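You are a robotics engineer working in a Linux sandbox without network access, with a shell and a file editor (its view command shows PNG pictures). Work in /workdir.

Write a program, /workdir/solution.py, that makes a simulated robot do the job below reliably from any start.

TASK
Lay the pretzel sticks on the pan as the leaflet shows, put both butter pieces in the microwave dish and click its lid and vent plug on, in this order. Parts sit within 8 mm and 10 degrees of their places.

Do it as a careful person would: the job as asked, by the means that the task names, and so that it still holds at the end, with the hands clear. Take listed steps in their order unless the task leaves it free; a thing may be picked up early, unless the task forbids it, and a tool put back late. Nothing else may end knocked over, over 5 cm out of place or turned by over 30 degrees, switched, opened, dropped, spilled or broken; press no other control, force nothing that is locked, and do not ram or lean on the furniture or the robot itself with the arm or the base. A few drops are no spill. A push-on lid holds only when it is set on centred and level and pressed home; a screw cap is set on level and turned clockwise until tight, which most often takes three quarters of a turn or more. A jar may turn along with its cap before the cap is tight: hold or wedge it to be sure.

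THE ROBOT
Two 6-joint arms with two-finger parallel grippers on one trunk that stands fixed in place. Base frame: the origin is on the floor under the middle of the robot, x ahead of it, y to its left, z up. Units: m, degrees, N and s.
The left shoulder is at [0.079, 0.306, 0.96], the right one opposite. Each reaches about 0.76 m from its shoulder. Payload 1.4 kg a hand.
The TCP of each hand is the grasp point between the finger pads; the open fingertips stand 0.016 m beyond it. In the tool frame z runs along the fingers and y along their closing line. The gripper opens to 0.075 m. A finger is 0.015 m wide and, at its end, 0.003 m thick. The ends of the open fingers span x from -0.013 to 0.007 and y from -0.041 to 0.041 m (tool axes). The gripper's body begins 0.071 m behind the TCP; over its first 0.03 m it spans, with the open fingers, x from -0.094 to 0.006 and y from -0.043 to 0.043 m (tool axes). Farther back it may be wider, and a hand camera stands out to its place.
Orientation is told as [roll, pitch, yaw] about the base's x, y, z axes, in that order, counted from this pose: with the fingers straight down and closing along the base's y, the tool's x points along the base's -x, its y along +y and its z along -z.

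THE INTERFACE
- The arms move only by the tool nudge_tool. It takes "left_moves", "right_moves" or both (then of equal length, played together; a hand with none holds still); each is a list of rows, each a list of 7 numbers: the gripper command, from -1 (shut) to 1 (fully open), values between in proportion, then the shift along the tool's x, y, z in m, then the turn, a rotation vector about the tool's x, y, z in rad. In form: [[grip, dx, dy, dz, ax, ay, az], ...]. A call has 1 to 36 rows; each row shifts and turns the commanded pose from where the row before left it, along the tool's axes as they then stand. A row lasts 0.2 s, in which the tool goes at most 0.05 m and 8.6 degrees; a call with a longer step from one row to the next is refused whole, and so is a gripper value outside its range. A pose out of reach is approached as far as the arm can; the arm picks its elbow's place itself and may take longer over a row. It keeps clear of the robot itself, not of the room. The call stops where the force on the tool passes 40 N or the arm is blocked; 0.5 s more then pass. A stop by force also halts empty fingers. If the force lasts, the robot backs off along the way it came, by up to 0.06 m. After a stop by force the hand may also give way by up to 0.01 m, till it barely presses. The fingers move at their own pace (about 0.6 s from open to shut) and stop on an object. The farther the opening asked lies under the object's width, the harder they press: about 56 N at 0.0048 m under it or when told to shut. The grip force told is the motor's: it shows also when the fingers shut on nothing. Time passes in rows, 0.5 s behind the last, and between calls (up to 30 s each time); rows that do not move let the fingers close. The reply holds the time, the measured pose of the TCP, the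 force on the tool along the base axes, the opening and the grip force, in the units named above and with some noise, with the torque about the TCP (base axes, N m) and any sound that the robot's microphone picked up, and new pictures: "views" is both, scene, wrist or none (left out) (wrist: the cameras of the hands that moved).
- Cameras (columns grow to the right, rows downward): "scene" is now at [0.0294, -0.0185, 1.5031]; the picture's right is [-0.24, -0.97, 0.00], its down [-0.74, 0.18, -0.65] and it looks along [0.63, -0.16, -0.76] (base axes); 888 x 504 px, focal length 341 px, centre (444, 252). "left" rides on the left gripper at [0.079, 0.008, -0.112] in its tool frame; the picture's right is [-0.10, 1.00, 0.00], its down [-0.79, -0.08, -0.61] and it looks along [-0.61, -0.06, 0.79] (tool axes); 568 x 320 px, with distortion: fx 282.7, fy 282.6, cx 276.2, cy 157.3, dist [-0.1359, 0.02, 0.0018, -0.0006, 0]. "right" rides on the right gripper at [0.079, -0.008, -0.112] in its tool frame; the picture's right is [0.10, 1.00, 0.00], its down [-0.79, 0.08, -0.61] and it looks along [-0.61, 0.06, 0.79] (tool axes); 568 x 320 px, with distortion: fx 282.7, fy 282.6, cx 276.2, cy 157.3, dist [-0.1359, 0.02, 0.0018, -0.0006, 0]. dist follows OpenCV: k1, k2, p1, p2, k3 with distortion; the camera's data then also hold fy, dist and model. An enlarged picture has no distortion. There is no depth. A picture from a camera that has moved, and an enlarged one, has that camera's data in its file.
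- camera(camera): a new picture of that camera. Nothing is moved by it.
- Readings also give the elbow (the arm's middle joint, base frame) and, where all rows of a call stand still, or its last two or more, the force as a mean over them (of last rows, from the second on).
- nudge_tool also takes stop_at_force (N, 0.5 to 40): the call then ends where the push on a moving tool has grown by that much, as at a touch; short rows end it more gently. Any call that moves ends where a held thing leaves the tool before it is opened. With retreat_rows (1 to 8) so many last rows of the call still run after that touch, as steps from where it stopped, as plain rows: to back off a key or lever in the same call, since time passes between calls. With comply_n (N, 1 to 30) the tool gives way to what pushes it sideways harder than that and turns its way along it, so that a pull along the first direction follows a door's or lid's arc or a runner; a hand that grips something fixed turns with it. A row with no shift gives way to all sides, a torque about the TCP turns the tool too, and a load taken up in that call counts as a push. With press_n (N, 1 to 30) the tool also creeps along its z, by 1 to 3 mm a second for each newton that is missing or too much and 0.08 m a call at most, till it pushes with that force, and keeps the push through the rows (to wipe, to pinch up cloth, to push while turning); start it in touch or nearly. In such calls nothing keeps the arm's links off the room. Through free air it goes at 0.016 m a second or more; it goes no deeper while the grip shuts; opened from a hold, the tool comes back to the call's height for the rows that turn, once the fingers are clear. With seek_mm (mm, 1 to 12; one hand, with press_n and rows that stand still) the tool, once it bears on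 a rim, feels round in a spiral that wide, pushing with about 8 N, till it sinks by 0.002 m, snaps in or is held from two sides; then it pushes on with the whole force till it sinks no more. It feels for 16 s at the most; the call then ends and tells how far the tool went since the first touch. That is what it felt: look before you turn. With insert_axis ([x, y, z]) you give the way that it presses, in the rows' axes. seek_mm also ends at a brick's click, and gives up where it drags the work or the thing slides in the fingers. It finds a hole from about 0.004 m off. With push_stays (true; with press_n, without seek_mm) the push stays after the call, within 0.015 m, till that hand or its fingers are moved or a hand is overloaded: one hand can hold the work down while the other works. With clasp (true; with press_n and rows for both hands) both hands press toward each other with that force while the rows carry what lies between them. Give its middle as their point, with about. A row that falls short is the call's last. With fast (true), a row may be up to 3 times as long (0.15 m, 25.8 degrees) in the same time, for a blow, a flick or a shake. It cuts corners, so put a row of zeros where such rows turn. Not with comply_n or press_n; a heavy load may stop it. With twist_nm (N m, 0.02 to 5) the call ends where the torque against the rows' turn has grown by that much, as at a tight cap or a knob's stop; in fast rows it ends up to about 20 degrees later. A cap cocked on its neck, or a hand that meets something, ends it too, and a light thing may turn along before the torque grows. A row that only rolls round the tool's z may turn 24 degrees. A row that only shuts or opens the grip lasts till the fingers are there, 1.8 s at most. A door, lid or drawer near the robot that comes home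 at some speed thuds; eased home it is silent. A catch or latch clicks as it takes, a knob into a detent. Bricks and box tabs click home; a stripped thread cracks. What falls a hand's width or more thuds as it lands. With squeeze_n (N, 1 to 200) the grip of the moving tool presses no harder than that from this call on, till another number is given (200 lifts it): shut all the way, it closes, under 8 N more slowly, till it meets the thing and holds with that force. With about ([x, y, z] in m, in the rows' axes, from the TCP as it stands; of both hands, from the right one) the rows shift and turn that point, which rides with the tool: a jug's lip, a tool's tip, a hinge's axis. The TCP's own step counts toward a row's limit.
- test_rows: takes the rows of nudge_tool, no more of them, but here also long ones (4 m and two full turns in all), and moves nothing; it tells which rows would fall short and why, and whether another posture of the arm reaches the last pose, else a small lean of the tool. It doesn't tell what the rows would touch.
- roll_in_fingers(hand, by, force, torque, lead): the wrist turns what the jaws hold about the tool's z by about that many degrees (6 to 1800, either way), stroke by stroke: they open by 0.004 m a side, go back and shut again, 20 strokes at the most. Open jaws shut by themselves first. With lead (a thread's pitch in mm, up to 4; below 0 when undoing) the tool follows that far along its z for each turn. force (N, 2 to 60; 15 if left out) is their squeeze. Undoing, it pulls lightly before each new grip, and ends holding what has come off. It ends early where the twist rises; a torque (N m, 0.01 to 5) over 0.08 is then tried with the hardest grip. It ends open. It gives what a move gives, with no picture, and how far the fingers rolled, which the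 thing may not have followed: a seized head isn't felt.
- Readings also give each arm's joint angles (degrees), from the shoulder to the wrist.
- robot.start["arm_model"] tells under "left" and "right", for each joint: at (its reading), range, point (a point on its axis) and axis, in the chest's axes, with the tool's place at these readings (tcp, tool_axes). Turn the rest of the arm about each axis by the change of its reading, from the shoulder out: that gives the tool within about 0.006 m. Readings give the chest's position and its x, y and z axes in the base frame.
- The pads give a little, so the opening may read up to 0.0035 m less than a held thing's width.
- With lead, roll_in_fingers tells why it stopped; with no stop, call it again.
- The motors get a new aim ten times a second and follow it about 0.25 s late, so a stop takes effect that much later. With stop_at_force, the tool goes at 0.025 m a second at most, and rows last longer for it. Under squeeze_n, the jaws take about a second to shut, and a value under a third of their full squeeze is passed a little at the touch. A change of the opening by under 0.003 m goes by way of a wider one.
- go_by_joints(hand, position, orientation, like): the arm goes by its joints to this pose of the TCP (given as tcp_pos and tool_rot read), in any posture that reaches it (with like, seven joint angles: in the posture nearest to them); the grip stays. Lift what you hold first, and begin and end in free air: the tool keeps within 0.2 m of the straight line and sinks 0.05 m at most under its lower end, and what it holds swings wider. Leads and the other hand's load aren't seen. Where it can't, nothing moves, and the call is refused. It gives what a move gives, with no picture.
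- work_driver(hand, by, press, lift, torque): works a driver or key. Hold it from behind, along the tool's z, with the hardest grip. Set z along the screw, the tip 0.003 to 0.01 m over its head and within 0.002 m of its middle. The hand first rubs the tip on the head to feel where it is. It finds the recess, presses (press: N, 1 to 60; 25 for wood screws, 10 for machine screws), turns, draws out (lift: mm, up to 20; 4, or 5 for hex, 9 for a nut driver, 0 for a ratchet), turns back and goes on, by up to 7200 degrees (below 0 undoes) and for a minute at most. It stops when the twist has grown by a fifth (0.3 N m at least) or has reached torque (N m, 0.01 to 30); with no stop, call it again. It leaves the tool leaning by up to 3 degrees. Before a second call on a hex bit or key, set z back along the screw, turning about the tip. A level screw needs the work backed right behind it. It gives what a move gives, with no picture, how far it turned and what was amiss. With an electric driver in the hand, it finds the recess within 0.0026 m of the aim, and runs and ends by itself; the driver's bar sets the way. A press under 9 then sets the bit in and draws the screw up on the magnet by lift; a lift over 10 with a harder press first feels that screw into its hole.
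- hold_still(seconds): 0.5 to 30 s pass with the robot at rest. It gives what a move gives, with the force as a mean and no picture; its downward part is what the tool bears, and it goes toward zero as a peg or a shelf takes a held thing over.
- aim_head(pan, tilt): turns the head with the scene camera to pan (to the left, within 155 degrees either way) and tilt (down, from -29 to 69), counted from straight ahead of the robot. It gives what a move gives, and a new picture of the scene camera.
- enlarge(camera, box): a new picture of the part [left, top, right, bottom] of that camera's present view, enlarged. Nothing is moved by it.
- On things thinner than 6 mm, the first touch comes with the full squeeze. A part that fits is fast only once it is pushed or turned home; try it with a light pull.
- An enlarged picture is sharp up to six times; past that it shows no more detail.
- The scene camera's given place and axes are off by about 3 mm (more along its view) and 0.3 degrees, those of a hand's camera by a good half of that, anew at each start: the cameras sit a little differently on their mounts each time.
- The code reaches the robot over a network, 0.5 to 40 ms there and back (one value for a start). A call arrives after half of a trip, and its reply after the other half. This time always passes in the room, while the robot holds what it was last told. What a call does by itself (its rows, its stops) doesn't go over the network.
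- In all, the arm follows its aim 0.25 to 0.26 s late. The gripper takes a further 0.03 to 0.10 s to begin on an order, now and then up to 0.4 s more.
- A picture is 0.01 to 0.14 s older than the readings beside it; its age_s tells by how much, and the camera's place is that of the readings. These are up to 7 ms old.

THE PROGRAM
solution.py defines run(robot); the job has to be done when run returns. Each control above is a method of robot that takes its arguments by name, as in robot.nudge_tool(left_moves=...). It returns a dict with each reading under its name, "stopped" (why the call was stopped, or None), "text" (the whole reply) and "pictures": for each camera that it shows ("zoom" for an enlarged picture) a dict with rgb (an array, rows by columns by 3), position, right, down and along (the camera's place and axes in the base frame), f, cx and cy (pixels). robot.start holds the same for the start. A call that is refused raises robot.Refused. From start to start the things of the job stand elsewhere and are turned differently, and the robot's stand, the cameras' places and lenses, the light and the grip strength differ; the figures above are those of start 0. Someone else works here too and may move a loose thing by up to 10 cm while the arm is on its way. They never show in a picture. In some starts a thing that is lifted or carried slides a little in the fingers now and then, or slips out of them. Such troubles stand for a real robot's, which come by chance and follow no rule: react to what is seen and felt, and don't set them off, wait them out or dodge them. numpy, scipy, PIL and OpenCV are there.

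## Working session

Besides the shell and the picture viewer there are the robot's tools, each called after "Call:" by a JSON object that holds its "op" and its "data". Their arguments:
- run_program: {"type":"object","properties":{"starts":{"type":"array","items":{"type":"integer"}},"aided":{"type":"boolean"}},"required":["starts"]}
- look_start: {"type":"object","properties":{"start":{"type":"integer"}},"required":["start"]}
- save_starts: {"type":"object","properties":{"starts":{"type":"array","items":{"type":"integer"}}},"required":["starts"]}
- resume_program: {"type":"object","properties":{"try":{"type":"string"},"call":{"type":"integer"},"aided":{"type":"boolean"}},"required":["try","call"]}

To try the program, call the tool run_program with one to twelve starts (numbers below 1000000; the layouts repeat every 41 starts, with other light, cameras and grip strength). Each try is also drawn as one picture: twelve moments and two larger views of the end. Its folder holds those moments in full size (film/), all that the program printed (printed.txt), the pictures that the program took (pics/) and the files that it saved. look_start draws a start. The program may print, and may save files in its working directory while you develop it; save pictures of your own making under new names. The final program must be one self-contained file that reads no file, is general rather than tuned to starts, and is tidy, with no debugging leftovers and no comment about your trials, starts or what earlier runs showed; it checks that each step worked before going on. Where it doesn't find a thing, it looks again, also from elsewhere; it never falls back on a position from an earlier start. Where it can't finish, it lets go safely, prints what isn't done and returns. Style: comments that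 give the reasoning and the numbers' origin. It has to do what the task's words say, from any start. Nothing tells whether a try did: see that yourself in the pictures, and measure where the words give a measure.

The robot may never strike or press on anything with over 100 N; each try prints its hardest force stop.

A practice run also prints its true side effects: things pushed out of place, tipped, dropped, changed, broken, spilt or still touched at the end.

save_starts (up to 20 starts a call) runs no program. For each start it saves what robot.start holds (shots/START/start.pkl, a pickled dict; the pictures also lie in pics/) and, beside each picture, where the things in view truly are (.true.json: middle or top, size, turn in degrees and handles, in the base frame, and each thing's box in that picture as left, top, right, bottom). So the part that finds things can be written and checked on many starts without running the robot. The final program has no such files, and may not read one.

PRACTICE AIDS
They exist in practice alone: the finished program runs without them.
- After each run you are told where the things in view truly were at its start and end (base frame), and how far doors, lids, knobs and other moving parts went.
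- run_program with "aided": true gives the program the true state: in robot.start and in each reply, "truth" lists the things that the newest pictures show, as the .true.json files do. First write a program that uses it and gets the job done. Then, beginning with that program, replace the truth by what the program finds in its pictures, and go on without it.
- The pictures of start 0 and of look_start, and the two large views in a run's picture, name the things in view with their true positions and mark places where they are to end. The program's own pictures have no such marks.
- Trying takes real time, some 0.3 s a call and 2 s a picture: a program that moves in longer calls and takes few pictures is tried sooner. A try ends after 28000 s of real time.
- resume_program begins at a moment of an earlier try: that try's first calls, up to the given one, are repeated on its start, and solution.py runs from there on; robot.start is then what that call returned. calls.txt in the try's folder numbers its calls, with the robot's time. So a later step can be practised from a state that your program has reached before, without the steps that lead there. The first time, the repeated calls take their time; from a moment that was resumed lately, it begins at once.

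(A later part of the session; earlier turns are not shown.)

```bash
cd /workdir && wc -l src/*.py && cat src/70_job.py
```

```text
   139 src/10_geometry.py
   427 src/20_shapes.py
   358 src/30_estimate.py
   306 src/40_arm.py
   267 src/50_survey.py
   352 src/60_plan.py
   478 src/70_job.py
  2327 total
# ---------------------------------------------------------------------------------------------
# The job
# ---------------------------------------------------------------------------------------------

IN_PLACE, IN_LINE = 0.0063, 7 * DEG     # the task's 8 mm and 10 degrees, less the error of measuring
PATIENCE = 12                           # rounds without a step gained, after which the job is given up

# One of `parts` has to go to `spot`, a pose on `anchor`.
Step = collections.namedtuple("Step", "kind parts anchor spot")


def sits(part, anchor, spot, within=IN_PLACE):
    if anchor is None or part.holder:
        return False
    distance, angle = part.off(anchor.place @ spot)
    return bool(distance < within and angle < IN_LINE)


def in_flute(part, anchor, spot):
    return isinstance(anchor, Pan) and sits(part, anchor, spot, FLUTE_PITCH / 2)


def clicks_on(part, anchor):
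    return anchor is not None and isinstance(part, (Lid, Plug))


class Job:
    def __init__(self, robot):
        self.robot, self.world = robot, World()
        self.head = Head(robot, self.world)
        self.arms = [Arm(robot, self.world, name) for name in ("left", "right")]
        self.calibrated = False
        self.rounds = collections.Counter()     # how many were spent on each step
        self.attempt = None                     # the tool's pose for the grip, shove or landing under way
        self.refusals = 0                       # how often the held part didn't go home since it was gripped

    # Looking and travelling

    def travel(self, arm, goal):
        """Up, across and down, each to its end, since at speed the arm would cut the corners."""
        up, across, down = Planner(self.world, arm.held).way(arm, goal)
        arm.follow(arm.route(up, 0.018) + arm.route(across, 0.03 if arm.held else 0.045) + arm.route(down, 0.018))

    def approach(self, arm, pose):
        """Go to look from that pose, or from as much nearer the shoulder as is easy.  Tells whether it went."""
        planner, inward = Planner(self.world), unit((arm.seat[:3, 3] - pose[:3, 3]) * (1, 1, 0))
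        for distance in np.arange(0, 0.3, 0.02):
            goal = frame(distance * inward) @ pose
            if arm.spare_reach(goal) > 0.01 and planner.clearance(arm, goal) > 0.025:
                self.travel(arm, goal)
                return True
        return False

    def park(self, arm):
        if norm(twist_to(arm.park, arm.pose)[:3]) > 0.04:
            self.travel(arm, arm.park)

    def study(self, view, needed, doubtful):
        """Learn from all that a hand's view shows.  Gives those of the needed things that it doesn't show."""
        world, last = self.world, doubtful or view.camera.held
        # Of the plug it isn't known which way up it is until it has been looked at from near.
        near = [thing for thing in world.things if norm(thing.centre - view.eye) < 0.5 and thing is not last
                and not thing.carrier and (thing in needed or not isinstance(thing, Plug))]
        # A poor fit may mislead, so it is only taken of a thing that can't be done without.
        for thing in sorted(near, key=lambda thing: thing.roughness[1]):
            world.observe(view, thing, thing.least_quality if thing in needed else 0.3 + 0.65 * thing.least_quality)
        if last:
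            if doubtful or last.lightly_held:
                world.reconsider(view, last, self.head)
            world.observe(view, last)
        return [thing for thing in needed if thing not in view.shown]

    def look(self, arm, *needed, doubtful=None):
        """Take a picture with the hand's camera and learn from it; it must show the needed things."""
        for _ in range(2):
            view = arm.look()
            missing = self.study(view, needed, doubtful)
            # Sticks are too alike to vouch for the arm's calibration.
            arm.astray = 0 if any(not isinstance(thing, Stick) and not thing.holder for thing in view.shown) else arm.astray + bool(missing)
            if not missing:
                return view
            arm.read(self.robot.hold_still(seconds=1))      # the hand may still have been swinging
        self.world.lose(missing[0])
        raise Setback(f"the {missing[0].name} is not where it was expected")

    def search(self, kind):
        """Look for a thing that the head doesn't find with the hands' cameras, all along the table."""
        for arm, stations in zip(self.arms, ((0.15, 0.4), (0.9, 0.65))):
            self.wind_up()
            for station in stations:
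                pose = tool_pose((*(self.world.corner + (0.05, -station)), TABLE + 0.16), -10 * DEG)
                if self.approach(arm, pose) and spot_missing(self.world, self.look(arm), kind):
                    return
        self.world.lost = [thing for thing in self.world.lost if not isinstance(thing, kind)]   # doubted finds count again
        raise Setback(f"no {kind.name} is to be seen")

    def calibrate(self):
        """Estimate everything afresh.  The pan is the measure, so it must be found unmoved afterwards."""
        world, self.calibrated = self.world, False
        for arm in self.arms:
            arm.reset()
        self.head.reset()
        world.reset()
        survey(world, self.head)
        if not world.all(Pan):
            self.search(Pan)
        pan = world.one(Pan)
        for arm in self.arms:
            self.gauge(arm, pan)
            survey(world, self.head)
            if world.one(Pan) is not pan:
                raise Setback("the pan was moved while the arms were being calibrated on it")
        self.calibrated = True

    def gauge(self, arm, pan):
        """Learn the arm's errors by looking at the pan from postures that differ in every joint."""
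        world = self.world
        x, y, _ = pan.centre - arm.seat[:3, 3]
        fingers = Fingers(np.eye(4))
        fingers.holder = arm
        world.enter(fingers, spread(0.2, 0.1))
        for number, (pitch, yaw, roll, height) in enumerate(((12, 0, 0, 0.13), (15, 40, 12, 0.11), (28, 5, -15, 0.08),
                                                             (12, -40, -8, 0.15), (-10, -10, 12, 0.11))):
            pose = tool_pose((0, 0, TABLE + height), pitch * DEG, math.atan2(y, x) / 2 + yaw * DEG, roll * DEG)
            pose[:2, 3] = (pan.centre + 0.07 * pose[:3, 0])[:2]
            if not self.approach(arm, pose):
                continue
            if number == 0:
                view = arm.look()
                pixels = view.project(apply(pan.pose, sole(0.14, 0.08, 0.01)))[None]
                chroma = tones(view.sample(view.rgb, pixels)[view.sample(view.free, pixels) > 0.5])[:, 1:]
                arm.cast = np.quantile(chroma, 0.35, axis=0)
            world.observe(self.look(arm), fingers)
        world.forget(fingers)
        self.park(arm)

    # Taking and leaving

    def close_in(self, arm, part, opening, goal):
        """From the viewpoint down to the goal, which is a function of the estimates."""
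        hover = Planner(self.world).hover(arm, goal())
        arm.grip(opening)
        arm.move(backed(goal(), hover), 0.02)
        self.look(arm, part)
        # Should a fingertip land on dough, the soft arm builds up 0.5 N for each mm still to go; so stop and feel.
        for height, tries in [(hover - 0.003, 3)] + [(0.009, 1)] * isinstance(part, Stick) + [(0, 1), (0, 2)]:
            arm.settle(backed(goal(), height), 0.0015, tries)
            if arm.caught(backed(goal(), height)):
                break
        if arm.miss(goal()) > 0.004 or arm.caught(goal()):
            raise Setback(f"the fingers didn't get down beside the {part.name}")

    def back_out(self, arm):
        arm.move(backed(arm.pose, Planner(self.world).hover(arm, arm.pose)))

    def take(self, plan):
        """Pick the part up, unless it is in its place already or only has to be slid or pressed home there."""
        world, arm, part = self.world, plan.arm, plan.part
        planned = Planner(world, part).berth(arm, part.place, plan.grasp, True)
        self.attempt, arm.opening = planned.at(part.place), FULL_GAP
        self.travel(arm, Planner(world).viewpoint(arm, self.attempt))
        self.look(arm, *[plan.anchor] * in_flute(part, plan.anchor, plan.spot), part, doubtful=part)
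        slides = in_flute(part, plan.anchor, plan.spot)
        seated = sits(part, plan.anchor, plan.spot, 0.7 * IN_PLACE if slides else IN_PLACE)
        if seated and not clicks_on(part, plan.anchor):
            return
        berth = Planner(world, part, steady=True).berth(arm, part.place, plan.grasp, True)
        if not berth or berth.cost > planned.cost + 5:
            self.attempt = None
            raise Setback(f"from near, the grip planned for the {part.name} looks poor")
        self.close_in(arm, part, berth.opening, lambda: berth.at(part.place))
        arm.grip(part.pinch, 2, squeeze_n=part.squeeze)     # a light grip takes up to 2 s to come to rest
        self.refusals = 0
        if not arm.holds(part):
            arm.grip(berth.opening)
            self.back_out(arm)
            if part not in self.look(arm).shown:
                world.lose(part)
            raise Setback(f"the fingers missed the {part.name}")
        # The pads square and centre the part; along them it stays where it was.
        ideal = inv(plan.grasp)
        off = twist_to(inv(arm.pose) @ part.place @ berth.turn, ideal)
        part.pose, part.holder, arm.held = twisted(ideal, off * (1, 0, 1, 0, 1, 0)), arm, part
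        world.enter(part, spread((1, 0.5, 0.7), 1))
        if seated or slides:
            x, y, z = (plan.anchor.place @ plan.spot)[:3, 3] - part.centre
            if slides:      # over the ridges the grip is too shallow for a safe lift
                arm.settle(frame((x, y, 0)) @ arm.pose, 0.0012, 3, push=0)
            else:
                self.press_home(arm, raised(arm.pose, z))
        if slides or (seated and world.snapped):
            self.release(arm, part.place)
        else:
            self.back_out(arm)
            self.look(arm, doubtful=part)   # if it has swung in the fingers, the way must allow for that

    def shove(self, plan):
        arm, part = plan.arm, plan.part
        self.attempt, arm.opening = part.place @ plan.grasp, FULL_GAP
        over = frame((part.centre - self.attempt[:3, 3]) * (0.7, 0.7, 0)) @ self.attempt
        before = part.place
        self.travel(arm, Planner(self.world).viewpoint(arm, over if arm.spare_reach(over) > 0.003 else self.attempt))
        self.look(arm, part, doubtful=part)
        gaps = Planner(self.world, part).hand_gaps(arm, part.place @ plan.grasp, plan.opening)
        if part.off(before)[0] > 0.006 or gaps is None or gaps.min() < 0:
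            self.attempt = None
            raise Setback(f"from near, the {part.name} lies otherwise than planned for")
        self.close_in(arm, part, plan.opening, lambda: part.place @ plan.grasp)
        # In short legs, so as to stop before the push grows if the part jams.
        start, legs = part.place @ plan.grasp, math.ceil(norm(plan.shift) / 0.012)
        for leg in range(1, legs + 1):
            goal = frame(plan.shift * leg / legs) @ start
            arm.move(goal, 0.006)
            if arm.miss(goal) > 0.007:
                break
        part.pose = frame((arm.pose - start)[:3, 3] * (1, 1, 0) - 0.005 * unit(plan.shift)) @ part.pose
        self.world.enter(part, spread((5, 5, 1), (2, 2, 6)))
        self.world.mishaps.append(start)        # if it has to be shoved again, then in another way
        back = frame(-0.005 * unit(plan.shift)) @ arm.pose
        arm.follow(arm.route([arm.pose, back, backed(back, 0.045)], 0.012))
        self.look(arm, part)

    def let_go(self, arm):
        part = arm.held
        part.pose, part.holder, arm.held = part.place, None, None
        self.world.enter(part, spread(3, 3))
        arm.grip(part.width + 0.005)

    def release(self, arm, place):
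        """Let go of the held part, which settles as its place lies; draw back and look at it."""
        part = arm.held
        self.let_go(arm)
        lean = turn(np.cross(part.pose[:3, 2], place[:3, 2]))
        part.pose = frame((*part.centre[:2], place[2, 3]), lean @ part.pose[:3, :3])
        arm.move(backed(arm.pose, 0.04))
        if isinstance(part, Stick):     # from here, too little of it would show
            self.world.enter(part, spread((3, 3, 0.5), (1, 1, 3)))
        else:
            self.look(arm, *[part] * (part is not self.world.clicked()))

    def set_down(self, arm, poses):
        """Lower the held part through these poses.  Tells whether it got to the end."""
        aim = raised(poses[-1], -arm.held.sink)
        arm.follow(arm.route([arm.pose, *poses, aim], 0.005), push=0)
        arm.settle(aim, 0.0012, 2, push=0)
        return arm.miss(poses[-1]) < 0.005 and not arm.caught(poses[-1])

    def press_home(self, arm, goal):
        """Set the held part on and bear down, harder and harder, until it snaps in.  Tells whether it got down."""
        shares = np.array([0, 0.2, 0.5, 0.85, 1.1, 1.4, 1.65, 1.9])
        for push in np.unique(np.minimum(shares * arm.held.catch, arm.strength())):
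            # If it stays high, it sits on an edge, and more force would only shoot the dish away.
            if self.world.snapped or arm.force[2] > 32 or (push > 0.6 * arm.held.catch and arm.caught(goal)):
                break
            arm.follow([goal] if push else arm.route([arm.pose, goal], 0.005), push=push)
        # The least tug would pop the plug out again, so its light push stays until the fingers are open.
        if not (self.world.snapped and isinstance(arm.held, Plug)):
            arm.follow([goal], push=0)
        return self.world.snapped or not arm.caught(goal)

    def leave(self, plan):
        """Carry the held part to its spot, set it down or click it on, and check that it is there."""
        world, arm, part = self.world, plan.arm, plan.part
        clicks, anchors = clicks_on(part, plan.anchor), [plan.anchor] * bool(plan.anchor)

        def place():
            return plan.anchor.place @ plan.spot if plan.anchor else plan.spot

        def descent(nudge=(0, 0), steady=True):
            """The tool's poses from the part's first touch on, and the pose in the hand at which the part ends.

            A part that has swung is set on its lower end and laid down round that.
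            """
            aim = place() @ flat(*np.multiply(nudge, math.copysign(MM, plan.spot[0, 3])), 0)
            berth = Planner(world, part, steady).landing(aim)
            if not berth:
                raise Setback(f"there is no room for the fingers at the {part.name}'s place")
            goal, level = berth.at(aim), inv(berth.grasp)
            angle = twist_to(level, part.pose)[4]
            end = min(((s * part.face[0], 0, -part.foot) for s in (-1, 1)), key=lambda end: apply(goal @ part.pose, end)[2])
            pivot = math.copysign(max(0, abs(angle) - part.flop), angle)
            way = [goal @ frame(apply(level, end) - apply(part.swung(swing), end))
                   for swing in np.linspace(pivot, 0, 1 + round(abs(pivot) / (4 * DEG)))[::-1]]
            # As it falls flat, its end slips back by half of what its middle would have gained.
            shift = frame((goal @ level - way[-1] @ part.swung(pivot))[:3, 3] * (0.5, 0.5, 0))
            return [shift @ pose for pose in way], inv(shift @ way[-1]) @ goal @ level

        def over(height):
            return raised(poses[-1], poses[0][2, 3] - poses[-1][2, 3] + height)

        poses, _ = descent(steady=False)
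        self.attempt = poses[-1]
        self.travel(arm, Planner(world, part).viewpoint(arm, over(0), part.hang - over(0)[2, 3] + poses[-1][2, 3]))
        self.look(arm, *anchors)
        poses, _ = descent((-2 * isinstance(part, Butter), 0))  # the butter passes the rim with room to spare
        above = over(min(0.06, arm.pose[2, 3] - poses[0][2, 3]))
        if Planner(world, part).clearance(arm, above) > 0.004:
            arm.settle(above, 0.004, 2)
        arm.move(over(0.016))
        clicks = clicks and arm.strength() > part.catch         # else it is only set on, for a better grip
        for nudge in part.nudges:
            self.look(arm, *anchors)
            poses, level = descent(nudge)
            arm.settle(over(0.013), 0.001, 4)
            if self.press_home(arm, poses[-1]) if clicks else self.set_down(arm, poses):
                break
            arm.move(over(0.018))
        else:
            self.refusals += 1
            raise Setback(f"the {part.name} doesn't go home")
        part.pose = level
        self.release(arm, place())
        if clicks and not world.snapped:
            raise Setback(f"the {part.name} is on but hasn't clicked")

    def check_grips(self):
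        """Find out what the fingers hold: a part may have slipped out, or have clicked home and must be left."""
        reply = self.robot.hold_still(seconds=0.5)
        for arm in self.arms:
            arm.read(reply)
            if arm.held and not arm.holds(arm.held):
                self.world.lose(arm.held)
                arm.held = None
            if arm.held and arm.held is self.world.clicked():
                self.release(arm, arm.held.place)
            if not arm.held and arm.opening <= Stick.pinch:
                arm.grip(arm.gap + 0.01)
        if self.world.clicked():
            self.world.fasten(self.world.clicked())

    def rise(self, arm):
        """After a setback the hand may be anywhere among the things.  The safe way out is straight up."""
        if arm.pose[2, 3] >= TABLE + 0.09:
            return
        planner, pose = Planner(self.world, arm.held), arm.pose
        least = min(planner.clearance(arm, pose), 0.008) - 0.003
        while pose[2, 3] < TABLE + 0.09 and planner.clearance(arm, backed(pose, 0.01)) > least:
            pose = backed(pose, 0.01)
        if pose is not arm.pose:
            arm.move(pose)

    def clear_view(self):
        """Get the arms out of the head's view.  A held part stays low over a free spot, in case it slips."""
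        for arm in self.arms:
            self.rise(arm)
            if not arm.held:
                self.park(arm)
                continue
            planner = Planner(self.world, arm.held)
            plan = planner.aside(self.arms, arm.held.centre)
            if plan:
                self.travel(arm, planner.viewpoint(arm, planner.landing(plan.spot).at(plan.spot), max(arm.held.hang, 0.06)))

    # The steps

    def next_step(self):
        """The first step that is not done, or None."""
        world = self.world
        for kind, base in ((SaltedStick, Pan), (RyeStick, Pan), (WholeButter, Dish), (HalfButter, Dish),
                           (Lid, Dish), (Plug, ClosedDish)):
            if kind not in world.kinds:
                continue
            if not world.all(base):
                return Step(base, [], None, None)
            anchor, parts = world.one(base), world.all(kind)
            # From the right, so that sticks from the board aren't carried over those already laid.
            spots = sorted(kind.spots, key=lambda spot: (anchor.pose @ spot)[1, 3])
            for spot in spots:
                if not any(part.carrier and sits(part, anchor, spot) for part in parts):
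                    return Step(kind, [part for part in parts if not part.carrier], anchor, spot)
        return None

    def plan(self, step):
        """The next transfer or shove towards that step, or None."""
        world, place = self.world, step.anchor.place @ step.spot
        room = moved_balls(place, part_balls(step.kind))
        blockers = [part for part in world.all(Part) if not part.holder
                    and min((box.distance(room[:, :3]) - room[:, 3]).min() for box in part.boxes()) < -0.003]
        for arm in self.arms:
            if arm.held:
                planner = Planner(world, arm.held)
                berth = arm.held in step.parts and not blockers and planner.landing(place)
                if berth and berth.cost < RISKY and self.refusals < 2:
                    return Plan(0, arm.held, arm, berth.grasp, step.anchor, step.spot)
                return planner.aside(self.arms, place[:3, 3])
        if len(blockers) > 1 or (blockers and blockers[0] not in step.parts):
            planner = Planner(world, max(blockers, key=lambda part: part.centre[2]))
            return planner.aside(self.arms, place[:3, 3]) or planner.shove(self.arms)
        planners = [Planner(world, part) for part in blockers or step.parts]
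        plan = cheapest(planner.direct(self.arms, planner.part.place, step.anchor, step.spot) for planner in planners)
        for planner in planners:
            if not plan or plan.cost > RISKY:
                plan = cheapest([plan, planner.relay(self.arms, step.anchor, step.spot)])
        if plan and plan.cost < RISKY:
            return plan
        return cheapest(planner.shove(self.arms) for planner in planners if not plan or planner.part is plan.part) or plan

    def advance(self):
        """Do one thing towards the first step that is not done.  Tells whether to go on."""
        if not self.calibrated or any(arm.astray >= 4 for arm in self.arms):
            self.wind_up()
            self.calibrate()
        else:
            self.check_grips()
            self.clear_view()
            survey(self.world, self.head)
        step = self.next_step()
        if not step:
            return False
        self.rounds[step.kind, str(step.spot)] += 1
        if self.rounds[step.kind, str(step.spot)] > PATIENCE:
            return False
        if not step.parts:
            self.search(step.kind)
        if not step.parts or self.world.clicked():
            return True
        plan = self.plan(step)
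        if not plan:
            raise Setback(f"no way is found to put a {step.kind.name} in its place")
        if isinstance(plan, Shove):
            self.shove(plan)
        elif not plan.part.holder:
            self.take(plan)
        if plan.part.holder:
            self.leave(plan)
        if plan.part in step.parts and not clicks_on(plan.part, step.anchor):
            self.confirm(plan.arm, plan.part, step)
        return True

    def confirm(self, arm, part, step):
        """If the hand sees the part in its place, that stands: later, chance views of it are poorer."""
        # A flute leaves a stick more room along it than the task does.  To measure that, both its ends must show.
        if in_flute(part, step.anchor, step.spot):
            x, y, _ = part.centre - arm.seat[:3, 3]
            pose = tool_pose(part.centre + 0.1 * UP - 0.075 * unit(np.array([x, y, 0])), 20 * DEG, math.atan2(y, x))
            arm.opening = FULL_GAP
            self.approach(arm, pose)
            self.look(arm, step.anchor, part)
        if sits(part, step.anchor, step.spot):
            part.seat, part.carrier = inv(step.anchor.pose) @ part.pose, step.anchor

    def wind_up(self):
        """Put down what the hands still hold, and take them away."""
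        self.check_grips()
        for arm in self.arms:
            self.rise(arm)
            plan = arm.held and Planner(self.world, arm.held).aside(self.arms, arm.held.centre)
            if plan:
                self.leave(plan)
            elif arm.held:
                self.let_go(arm)
            self.park(arm)

    def do(self):
        for arm in self.arms:
            arm.move(arm.park, 0.045)
        self.head.aim(0, 58)
        for _ in range(5 * PATIENCE):
            try:
                self.attempt = None
                if not self.advance():
                    break
            except (Setback, self.robot.Refused) as setback:
                print("Setback:", setback)
                if self.attempt is not None:
                    self.world.mishaps.append(self.attempt)
        for _ in range(3):
            try:
                self.wind_up()
                break
            except (Setback, self.robot.Refused) as setback:
                print("Setback:", setback)
        step = self.next_step()
        print(f"Not done: the {step.kind.name}, and all that comes after it." if step else "All done.")


def run(robot):
    Job(robot).do()
```

```bash
cd /workdir && cat src/40_arm.py && cat dev/hooks.py
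```

```text
# ---------------------------------------------------------------------------------------------
# The arms
# ---------------------------------------------------------------------------------------------

FINGERS_DOWN = np.diag([-1.0, 1.0, -1.0])
FULL_GAP = 0.075

# robot.start["arm_model"], turned to the posture SQUARE (upper arm upright, forearm level,
# fingers down) and told from the first joint's axis at shoulder height.
SQUARE = np.array([0, 0, 90, 90, 90, 0]) * DEG
PIVOTS = np.array([(0, 0, 0), (0.02, 0, 0), (0.02, 0, 0.264), (0.265, 0, 0.324), (0.265, 0, 0.25), (0.265, 0, 0.25)])
SQUARE_TOOL = frame((0.221, 0, 0.0837), FINGERS_DOWN)
WRIST = apply(inv(SQUARE_TOOL), PIVOTS[4])              # where the last two axes meet, tool frame
UPPER_ARM, FOREARM, WRIST_DROP = norm(np.diff(PIVOTS[1:5], axis=0), axis=1)
ELBOW_STRAIGHT = math.atan2(0.06, 0.245)                # the forearm is cranked
JOINT_RANGE = np.array([(-148, 173), (-88, 118), (2, 175), (-88, 88), (2, 178), (-118, 118)]) * DEG

STIFFNESS = np.array([80, 80, 80, 10, 10, 10])          # N m per rad that a joint trails its command
FRICTION_LAG = np.array([0.18, 0.72, 0.3, 0.2, 0.22, 0.27]) * DEG   # how far it trails in free air
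BRAKING = np.array([1.5, 1.5, 3, 6, 6, 6]) * DEG        # how much it may slow from row to row without swinging on

# The errors of an arm that are estimated, and their spread before anything is seen: 2 to 6
# degrees in all, mostly in the wrist.
OFFSET, PLAY, SAG, LOCAL, BASE, MOUNT = (slice(6 * k, 6 * k + 6) for k in range(6))
LOCAL_SPREAD = np.array([0.08, 0.1, 0.1, 0.15, 0.15, 0.15]) * DEG
ARM_SPREAD = np.r_[np.array([0.5, 1.0, 1.2, 2.5, 2.0, 2.0]) * DEG,      # the joints' zeros
                   np.array([0.05, 0.03, 0.03, 0.05, 0.06, 0.06]) * DEG,    # play, taken up by moving
                   np.array([0, 0.3, 0.3, 0.15, 0.1, 0]) * DEG,         # give under the hand's weight
                   LOCAL_SPREAD,                                        # the rest, valid near one posture
                   spread(8, 0.7),                                      # the arm's seat on the trunk
                   spread(1.8, 0.18)]                                   # the camera's seat on the hand
USUAL_ERRORS = np.zeros(len(ARM_SPREAD))
USUAL_ERRORS[PLAY] = np.array([-0.13, -0.02, 0, -0.03, -0.07, 0]) * DEG


def tool_pose(position, pitch=0.0, yaw=0.0, roll=0.0):
    """A pose of the tool; with pitch above zero the fingers point away from the camera's side."""
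    return frame(position, turn((0, 0, yaw)) @ turn((0, -pitch, 0)) @ turn((roll, 0, 0)) @ FINGERS_DOWN)


def tool_angles(pose):
    """(pitch, yaw, roll) as tool_pose takes them."""
    m = pose[:3, :3] @ FINGERS_DOWN
    return np.array([math.asin(np.clip(m[2, 0], -1, 1)), math.atan2(m[1, 0], m[0, 0]), math.atan2(m[2, 1], m[2, 2])])


def between(start, goal, share):
    """A pose on the way.  Blending the angles keeps the yaw from swinging through the wrist's stop."""
    a, b = tool_angles(start), tool_angles(goal)
    return tool_pose(start[:3, 3] + share * (goal[:3, 3] - start[:3, 3]), *(a + share * (b - a)))


def braked(path):
    """The rows along a path of joint angles, without its start, and with more of them where it has to slow down."""
    rows = [path[-1]]
    for joints in path[-2::-1]:
        while (parts := math.ceil(np.max(np.abs(joints - rows[-1]) / BRAKING) / len(rows))) > 1:
            rows.append(rows[-1] + (joints - rows[-1]) / parts)
        rows.append(joints)
    return rows[-2::-1]


class Arm:
    """One arm with its camera.  `pose` is the tool's estimated true pose; all goals are true poses."""
    roughness = (0.15, 0.15, 0.05)

    def __init__(self, robot, world, name):
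        self.robot, self.world, self.name = robot, world, name
        side = self.side = 1 if name == "left" else -1
        self.seat = frame((0.06, 0.3 * side, robot.start["chest position"][2]))
        self.axes = np.array([(0, 0, -side), (0, 1, 0), (0, 1, 0), (0, 1, 0), (side, 0, 0), (0, 0, side)], float)
        self.errors, self.cast = USUAL_ERRORS.copy(), np.zeros(2)
        world.enter(self, ARM_SPREAD)
        self.astray = 0                         # its pictures in a row in which nothing was where it was expected
        self.play = np.zeros(6)                 # -1 to 1: which way each joint has last moved
        self.lag = np.array([-FRICTION_LAG, FRICTION_LAG])      # going down, going up; adapts
        self.joints, self.held, self.opening = None, None, FULL_GAP
        self.command = None                     # the pose that the motors aim at, as far as it is known
        self.read(robot.start)
        self.mount = inv(self.reading) @ given_pose(robot.start["pictures"][name])
        # Beside the table's front, where the arm hides nothing of it from the head.
        self.park = tool_pose((0.2, 0.5 * side, 0.98), 10 * DEG, 25 * DEG * side)

    # Kinematics

    def chain(self, joints, seat):
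        """Points on the joints' axes, the axes, and the tool's pose."""
        pose, points, axes = seat, [], []
        for pivot, axis, angle in zip(PIVOTS, self.axes, joints - SQUARE):
            points.append(apply(pose, pivot))
            axes.append(pose[:3, :3] @ axis)
            rotation = turn(axis * angle)
            pose = pose @ frame(pivot - rotation @ pivot, rotation)
        return np.array(points), np.array(axes), pose @ SQUARE_TOOL

    @staticmethod
    def jacobian(points, axes, tool):
        return np.vstack([np.cross(axes, tool[:3, 3] - points).T, axes.T])

    def posture(self, pose):
        """The true joint angles for a pose, elbow up, or None if it is out of reach."""
        local = self.unseat @ pose
        x, y, z = apply(local, WRIST)
        azimuth = math.atan2(y, x)
        m = turn((0, 0, -azimuth)) @ local[:3, :3] @ FINGERS_DOWN
        nod, swing, spin = math.atan2(m[0, 2], m[2, 2]), math.asin(-m[1, 2]), math.atan2(m[1, 0], m[1, 1])
        out = math.hypot(x, y) + WRIST_DROP * math.sin(nod) - PIVOTS[1, 0]
        high = z + WRIST_DROP * math.cos(nod)
        cosine = (out ** 2 + high ** 2 - UPPER_ARM ** 2 - FOREARM ** 2) / (2 * UPPER_ARM * FOREARM)
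        if abs(cosine) > math.cos(5 * DEG):
            return None
        bend = math.acos(cosine)
        shoulder = math.atan2(out, high) - math.atan2(FOREARM * math.sin(bend), UPPER_ARM + FOREARM * cosine)
        elbow = bend + ELBOW_STRAIGHT
        return np.array([-self.side * azimuth, shoulder, elbow, nod - shoulder - elbow + math.pi,
                         math.pi / 2 + self.side * swing, self.side * spin])

    def solve(self, pose, margin=1.5 * DEG):
        """The joint readings at which the tool truly has this pose, or None."""
        posture = self.posture(pose)
        if posture is None:
            return None
        joints = posture - self.bias
        inside = np.all((joints > JOINT_RANGE[:, 0] + margin) & (joints < JOINT_RANGE[:, 1] - margin))
        return joints if inside else None

    def spare_reach(self, pose):
        """How much farther the arm could stretch at this pose; 0 if a joint would be near its stop."""
        joints = self.solve(pose, 4 * DEG)
        if joints is None:
            return 0.0
        return (UPPER_ARM + FOREARM) * (1 - math.cos((joints[2] + self.bias[2] - ELBOW_STRAIGHT) / 2))

    # The estimate of the true pose

    def read(self, reply):
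        """Take in a reply.  Joint angles come in steps of 0.1 degree; the finer TCP refines them."""
        roll, pitch, yaw = np.array(reply[self.name + "_tool_rot"]) * DEG
        self.reading = tool_pose(reply[self.name + "_tcp_pos"], -pitch, yaw, roll)
        self.reply, self.gap, self.squeeze = reply, reply[self.name + "_finger_gap"], reply[self.name + "_gripper_force"]
        self.force = np.array(reply[self.name + "_contact_force"])
        for sound in re.findall("snap|pop", reply.get("heard", "")):
            self.world.snapped = sound == "snap"
        joints = np.delete(reply[self.name + "_joint angles"], 2) * DEG     # the third is a dummy
        points, axes, tool = self.chain(joints, self.seat)
        deviations = spread(0.15, 0.06)
        slope = self.jacobian(points, axes, tool) / deviations[:, None]
        joints += np.linalg.solve(slope.T @ slope + np.eye(6) / (0.04 * DEG) ** 2,
                                  slope.T @ (twist_to(self.reading, tool) / deviations))
        if self.joints is not None:
            keep = math.exp(-norm(joints - self.joints) / (25 * DEG))
            self.errors[LOCAL] *= keep
            self.world.fade(self.world.slots[self][LOCAL], keep, LOCAL_SPREAD)
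        self.joints = joints
        self.correct(0)

    def reset(self):
        self.world.enter(self, ARM_SPREAD)
        self.correct(USUAL_ERRORS - self.errors)
        self.astray = 0

    def correct(self, change):
        errors = self.errors = self.errors + change
        seat = twisted(self.seat, errors[BASE])
        points, axes, tool = self.chain(self.joints + errors[OFFSET], seat)
        # The hand's weight bends the long links in step with its lever, and tips the light wrist
        # joints to one end of their play.
        arms = np.cross(axes, apply(tool, (-0.035, 0, -0.135)) - points) @ -UP
        self.load = np.r_[arms[:3] / 0.5, np.tanh(arms[3:] / 0.004)]
        self.bias = errors[OFFSET] + errors[PLAY] * self.play + errors[SAG] * self.load + errors[LOCAL]
        points, axes, self.pose = self.chain(self.joints + self.bias, seat)
        self.slope, self.unseat = self.jacobian(points, axes, self.pose), inv(seat)

    def effect_on_tool(self, point):
        """How the errors move a point that rides with the tool."""
        slope = lever(point - self.pose[:3, 3]) @ self.slope
        return np.hstack([slope, slope * self.play, slope * self.load, slope,
                          lever(point - self.seat[:3, 3]), np.zeros((6, 6))])

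    def effect_on_view(self, view, point):
        effect = self.effect_on_tool(point)
        effect[:, MOUNT] = lever(point - view.eye) @ axes_of(self.pose)
        return effect

    # The camera

    def eye(self, given):
        return self.pose @ twisted(self.mount, self.errors[MOUNT])

    def blinds(self):
        """Corners of the convex pieces of the gripper that stand in the camera's view."""
        pieces = [[(x, y, -0.056) for x in (-0.09, -0.03, 0.012) for y in (-0.06, 0, 0.06)]]
        for s, k in itertools.product((-1, 1), range(len(FINGER) - 1)):
            pieces.append([(x, s * (self.gap / 2 + y), z) for z, slant, thickness in FINGER[k:k + 2]
                           for x in (slant, FINGER_BACK) for y in (0, thickness)])
        pieces.append([(0.012, y, z) for y in (-0.07, 0, 0.07) for z in (-0.06, -0.1)])
        return [apply(self.pose, piece) for piece in pieces]

    def look(self):
        return View(self.robot.camera(camera=self.name)["pictures"][self.name], self)

    # Moving

    def synchronise(self):
        """Rows count from the command, which is never told.  A move to where the arm is makes it known."""
        position, orientation, like = (self.reply[self.name + key] for key in ("_tcp_pos", "_tool_rot", "_joint angles"))
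        self.command = self.reading
        with contextlib.suppress(self.robot.Refused):       # then it is still near the reading
            self.read(self.robot.go_by_joints(hand=self.name, position=position, orientation=orientation, like=like))

    def send(self, steps, **options):
        """Play these shifts and turns of the command, one a row."""
        rows = [[float(value) for value in (2 * self.opening / FULL_GAP - 1, *step)] for step in steps]
        for first in range(0, len(rows), 36):
            reply = self.robot.nudge_tool(**{self.name + "_moves": rows[first:first + 36]}, **options)
            self.read(reply)
            if reply["stopped"] or "out of reach" in reply["text"]:
                self.command = None
                raise Setback(f"the {self.name} arm {reply['stopped'] or 'fell short'}")

    def aim(self, commands):
        """Play commanded poses (as the motors read them), a row each unless that is too long a step."""
        steps, last, self.command = [], self.command, None
        for command in commands:
            twist = twist_to(command, last)
            for parts in range(1 + int(max(norm(twist[:3]) / 0.049, norm(twist[3:]) / (8.5 * DEG))), 0, -1):
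                steps.append(np.round(twist_to(inv(last) @ command, np.eye(4)) / parts, 4))     # as the robot does
                last = last @ frame(steps[-1][:3], turn(steps[-1][3:]))
        self.send(steps)
        self.command = last

    def follow(self, poses, push=None):
        """Go through true poses, a row each.  With `push` it ends in touch, bearing down with that force.

        Friction makes each joint trail its command by a nearly constant angle, so the command
        leads by that much in the way that the joint is going.  The lead is learnt in free air.
        """
        if self.command is None:
            self.synchronise()
        if self.solve(poses[-1]) is None:
            raise Setback(f"the {self.name} arm can't reach that far")
        commands, last, before = [], self.joints, self.joints
        path = braked([before] + [joints for joints in map(self.solve, poses) if joints is not None])
        lift = self.slope[2] / STIFFNESS            # the lead that makes the tool pull up with 1 N
        weight = self.held.weight if self.held else 0
        way, run = np.zeros(6), np.zeros(6)
        for number, joints in enumerate(path, 1):
            step = joints - last
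            run = np.where(step * run < -1e-9, step, run + step)    # travel since the last reversal
            way = np.where(np.abs(run) > 0.06 * DEG, np.sign(run), 0)
            lead = np.where(way > 0, self.lag[1], np.where(way < 0, self.lag[0], self.lag.mean(0)))
            lead += lift * (weight - (push or 0) * number / len(path))
            commands.append(self.chain(joints + lead, self.seat)[2])
            last = joints
        self.aim(commands + commands[-1:])
        if push is None:
            for row, sign in enumerate((-1, 1)):
                learnt = self.lag[row] + 0.5 * (last - self.joints) * (way == sign)
                self.lag[row] = np.clip(learnt, sign * FRICTION_LAG - 0.7 * DEG, sign * FRICTION_LAG + 0.7 * DEG)
        moved = np.where(np.abs(run) > 0.6 * DEG, run, self.joints - before)
        self.play = np.clip(self.play + moved / (0.15 * DEG), -1, 1)
        self.correct(0)
        if self.held and not self.holds(self.held):
            raise Setback(f"the {self.held.name} has left the fingers")

    def strength(self):
        """How hard it can bear down here.  It counts as blocked once its command leads by 0.13 m or 0.2 rad."""
        lead = self.slope @ (self.slope[2] / STIFFNESS)
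        return min(0.12 / norm(lead[:3]), 0.18 / np.abs(self.slope[2] / STIFFNESS)[3:].max())

    @staticmethod
    def route(corners, step):
        """Straight legs through these poses, at most `step` a row (turns count at 0.3 m of lever), easing in and out."""
        lengths = [max(norm(b[:3, 3] - a[:3, 3]), 0.3 * norm(tool_angles(b) - tool_angles(a)), 1e-9)
                   for a, b in zip(corners, corners[1:])]
        shares = np.linspace(0, 1, 1 + math.ceil(1.35 * sum(lengths) / step))[1:]
        eased = (0.3 * shares + 0.7 * shares ** 2 * (3 - 2 * shares)) * sum(lengths)
        legs = np.minimum(np.interp(eased, np.cumsum([0] + lengths), range(len(corners))), len(lengths) - 1e-9)
        return [between(corners[int(leg)], corners[int(leg) + 1], leg % 1) for leg in legs]

    def move(self, goal, step=0.012, **options):
        self.follow(self.route([self.pose, goal], step), **options)

    def miss(self, goal):
        """How far the tool is off: sideways, or half as much as in height, or 1 mm a degree."""
        off = twist_to(goal, self.pose)
        return max(norm(off[:2]), abs(off[2]) / 1.5, norm(off[3:]) / DEG * MM)

    def caught(self, goal):
        """Whether it bears on something over the goal.  With one end on the dish's divider, butter stays 4 mm high."""
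        return self.pose[2, 3] > goal[2, 3] + 0.0027 and self.force[2] > 3

    def settle(self, goal, tolerance, tries, **options):
        """The joints stick and slip in steps worth about 1 mm, so aim again until it is near enough."""
        for _ in range(tries):
            if self.miss(goal) < tolerance:
                break
            self.move(goal, 0.006, **options)

    def grip(self, opening, seconds=0.4, **options):
        self.opening = opening
        self.send(np.zeros((round(seconds / 0.2), 6)), **options)

    def holds(self, part):
        """Whether something of about the part's width keeps the fingers from the opening asked."""
        return 0.6 * part.width < self.gap < 1.15 * part.width and self.gap + self.squeeze * DOUGH_GIVE > self.opening + 0.002
# ---- dev hooks ----
import pickle, time, traceback
np.set_printoptions(precision=1, suppress=True, linewidth=220)
LOG = open('log.txt', 'w'); REC = []; VIEWS = []; T0 = time.time()
def note(*a): print(*a, file=LOG, flush=True)
def mmdeg(t): return np.round(t / spread(1, 1), 1)
def ps(p): return '(%.3f %.3f %.3f y%.0f t%.0f)' % (*p[:3, 3], yaw_of(p) / DEG, tilt_of(p) / DEG)
def ts(p): return '(%.3f %.3f %.3f p%.0f y%.0f r%.0f)' % (*p[:3, 3], *tool_angles(p) / DEG)
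class Spy:
    def __init__(s, r): s.r = r; s.start = r.start; s.Refused = r.Refused; s.n = 0
    def __getattr__(s, name):
        def call(**k):
            if s.n > 680 or time.time() - T0 > 3000: raise KeyError('dev abort')
            rep = getattr(s.r, name)(**k); s.n += 1
            REC.append((s.n, name, k, {a: b for a, b in rep.items() if a != 'pictures'}))
            extra = [l for l in rep['text'].split('\n') if l and not l.startswith(('stops so', 'clock', 'left', 'right', 'chest', 'head'))]
            if name == 'nudge_tool' and (extra or rep['stopped']): note('   !!', s.n, rep['stopped'], extra)
            return rep
        return call
def overlay(view, things, scale):
    im = cv2.resize(np.clip(view.rgb, 0, 255).astype(np.uint8)[:, :, ::-1], None, fx=scale, fy=scale, interpolation=cv2.INTER_CUBIC)
    view.refresh()
    for t in things:
        e = t.edges(apply(inv(t.place), view.eye))
        for u, v in (view.project(apply(t.place, e[:, :3])) + .5) * scale - .5:
            if abs(u) < 5000 and abs(v) < 5000: cv2.circle(im, (int(round(u)), int(round(v))), 1 if scale > 1 else 0, (0, 0, 255) if t in getattr(view, 'ok', things) else (255, 255, 0), -1)
    return im
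def wrap(cls, name):
    def deco(f):
        old = getattr(cls, name)
        setattr(cls, name, lambda *a, **k: f(old, *a, **k))
    return deco
LAST = {}
@wrap(Fit, '__init__')
def _(old, s, *a, **k): old(s, *a, **k); LAST['fit'] = s
@wrap(World, 'loosen')
def _(old, s, *a, **k): old(s, *a, **k); LAST['loose'] = '~'
@wrap(World, 'observe')
def _(old, s, view, thing, *a, **k):
    LAST['loose'] = ''; old(s, view, thing, *a, **k); ok = thing in view.shown; f = LAST['fit']
    view.ok = getattr(view, 'ok', []) + [thing] * bool(ok)
    if f.seen >= 20:
        LAST.setdefault('obs', []).append('%s%s%s %d/%.2f/%.1f' % ('' if ok else 'x', LAST['loose'], ''.join(c for c in type(thing).__name__ if c.isupper()) if sum(c.isupper() for c in type(thing).__name__) > 1 else type(thing).__name__, f.seen, f.quality, norm(f.twist[:3]) * 1e3))
    return ok
@wrap(Job, 'look')
def _(old, s, arm, *need, **k):
    LAST['obs'] = []; p0 = arm.pose.copy(); LAST['views'] = []
    try: return old(s, arm, *need, **k)
    finally:
        note('   look', s.robot.n, 'd', mmdeg(twist_to(arm.pose, p0)), '|', ', '.join(LAST['obs']), '| held %s' % mmdeg(twist_to(arm.held.pose, LAST.get('held0', arm.held.pose))) if arm.held else '')
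        for n, v in LAST['views']:
            cv2.imwrite('v%03d.jpg' % n, overlay(v, s.world.things, 1.6 if v.rgb.shape[1] < 600 else 1.01), [cv2.IMWRITE_JPEG_QUALITY, 85])
            VIEWS.append(dict(n=n, arm=arm.name, eye=v.pose, tool=arm.pose, gap=arm.gap, cast=arm.cast, things=[(type(t).__name__, t.place, t.holder is not None) for t in s.world.things]))
for nm in ('look',):
    @wrap(Arm, nm)
    def _(old, s, *a, **k):
        v = old(s, *a, **k); LAST.setdefault('views', []).append((s.robot.n, v)); return v
@wrap(Arm, 'follow')
def _(old, s, poses, *a, **k):
    try: return old(s, poses, *a, **k)
    finally: note('  ', s.name[0], s.robot.n, 'n%d' % len(poses), ts(poses[-1]), 'miss', mmdeg(twist_to(s.pose, poses[-1])), 'F', s.force, 'gap %.1f' % (s.gap * 1e3), k or '')
@wrap(Arm, 'grip')
def _(old, s, *a, **k):
    try: return old(s, *a, **k)
    finally: note('   grip', s.robot.n, a, k, 'gap %.1f' % (s.gap * 1e3), REC[-1][3].get(s.name + '_gripper_force'))
@wrap(Job, 'take')
def _(old, s, p):
    note('TAKE', s.robot.n, p.part.name, ps(p.part.place), p.arm.name, 'cost %.1f' % p.cost, 'grasp', ts(p.grasp), 'to', p.anchor and p.anchor.name, ps(p.spot), 't=%.0f' % (time.time() - T0))
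    r = old(s, p); LAST['held0'] = p.part.pose.copy(); return r
@wrap(Job, 'shove')
def _(old, s, p):
    note('SHOVE', s.robot.n, p.part.name, ps(p.part.place), p.arm.name, 'cost %.1f' % p.cost, ts(p.part.place @ p.grasp), 'by', p.shift * 1e3); return old(s, p)
@wrap(Job, 'leave')
def _(old, s, p):
    note('LEAVE', s.robot.n, p.part.name, p.anchor and p.anchor.name, ps(p.spot), 'pivot %.0f' % (p.part.pivot * 1e3)); old(s, p)
    note('   left at', mmdeg(twist_to(p.part.place, p.anchor.place @ p.spot if p.anchor else p.spot))[:3])
@wrap(Job, 'confirm')
def _(old, s, arm, part, step):
    old(s, arm, part, step); note('   confirm', bool(part.carrier), mmdeg(twist_to(part.place, step.anchor.place @ step.spot))[:3])
@wrap(Planner, 'landing')
def _(old, s, *a, **k):
    b = old(s, *a, **k)
    if b and s.steady: note('   berth c%.1f lean %.0f lift %.1f swing %.0f' % (b.cost, tilt_of(b.turn) / DEG, b.lift * 1e3, twist_to(inv(b.grasp), s.part.pose)[4] / DEG))
    return b
@wrap(Job, 'gauge')
def _(old, s, arm, pan):
    old(s, arm, pan); e = arm.errors
    note('CAL', arm.name, 'off', e[OFFSET] / DEG, 'play', e[PLAY] / DEG * 10, 'sag', e[SAG] / DEG, 'base', mmdeg(e[BASE]), 'mount', mmdeg(e[MOUNT]), 'cast', arm.cast * 100, 'head', mmdeg(s.head.error))
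@wrap(Setback, '__init__')
def _(old, s, *a): old(s, *a); note('SETBACK', *a)
@wrap(Chart, '__init__')
def _(old, s, *a): old(s, *a); LAST['chart'] = s
@wrap(Chart, 'find')
def _(old, s, *a):
    r = old(s, *a)
    for score, t in r: t.score = [score]
    return r
@wrap(World, 'reconsider')
def _(old, s, view, part, *a):
    p = part.pose; old(s, view, part, *a)
    if part.pose is not p: note('SOUND', part.name, ps(p), '->', ps(part.pose))
_survey = survey
def survey(world, head):
    before = list(world.things); _survey(world, head)
    note('SURVEY', head.robot.n, len(world.things), '; '.join('%s %s s%.2f' % (t.name, ps(t.pose), getattr(t, 'score', [0])[0]) for t in world.things if t not in before))
    cv2.imwrite('s%03d.jpg' % head.robot.n, np.hstack([overlay(v, world.things, 1) for v in LAST['chart'].views if v.__dict__.pop('ok', 1) is not None]))
def truth_report(robot):
    """aided only: true offsets of the parts from their places"""
    T = {}
    for n, name, k, rep in REC[::-1]:
        if name == 'enlarge' and k['camera'] == 'scene' and 'truth' in rep:
            for t in rep['truth']: T[t['name'], tuple(t['centre'])] = t
        elif T: break
    T = list(T.values()); out = []
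    P = lambda t: flat(*t['centre'], t['yaw'] * DEG)
    for anchor, names in (('fluted pan', ('pretzel',)), ('microwave dish', ('butter stick', 'lid', 'vent plug'))):
        for a in [t for t in T if t['name'] == anchor]:
            for t in T:
                if any(n in t['name'] for n in names):
                    L = inv(P(a)) @ P(t)
                    out.append('%s[%.0f %.0f %.0f y%.0f t%d]' % (t['name'][:2], *L[:3, 3] * 1e3, (yaw_of(L) / DEG + 45) % 90 - 45, t['tilt']))
    if out: note('TRUTH', *out)
def run(robot):
    robot = Spy(robot)
    try: Job(robot).do()
    except Exception: note(traceback.format_exc()); print('CRASH')
    truth_report(robot); note('END calls', robot.n, 't=%.0f' % (time.time() - T0), 'cpu %.0f' % time.process_time())
    pickle.dump((REC, VIEWS), open('rec.pkl', 'wb'))
```

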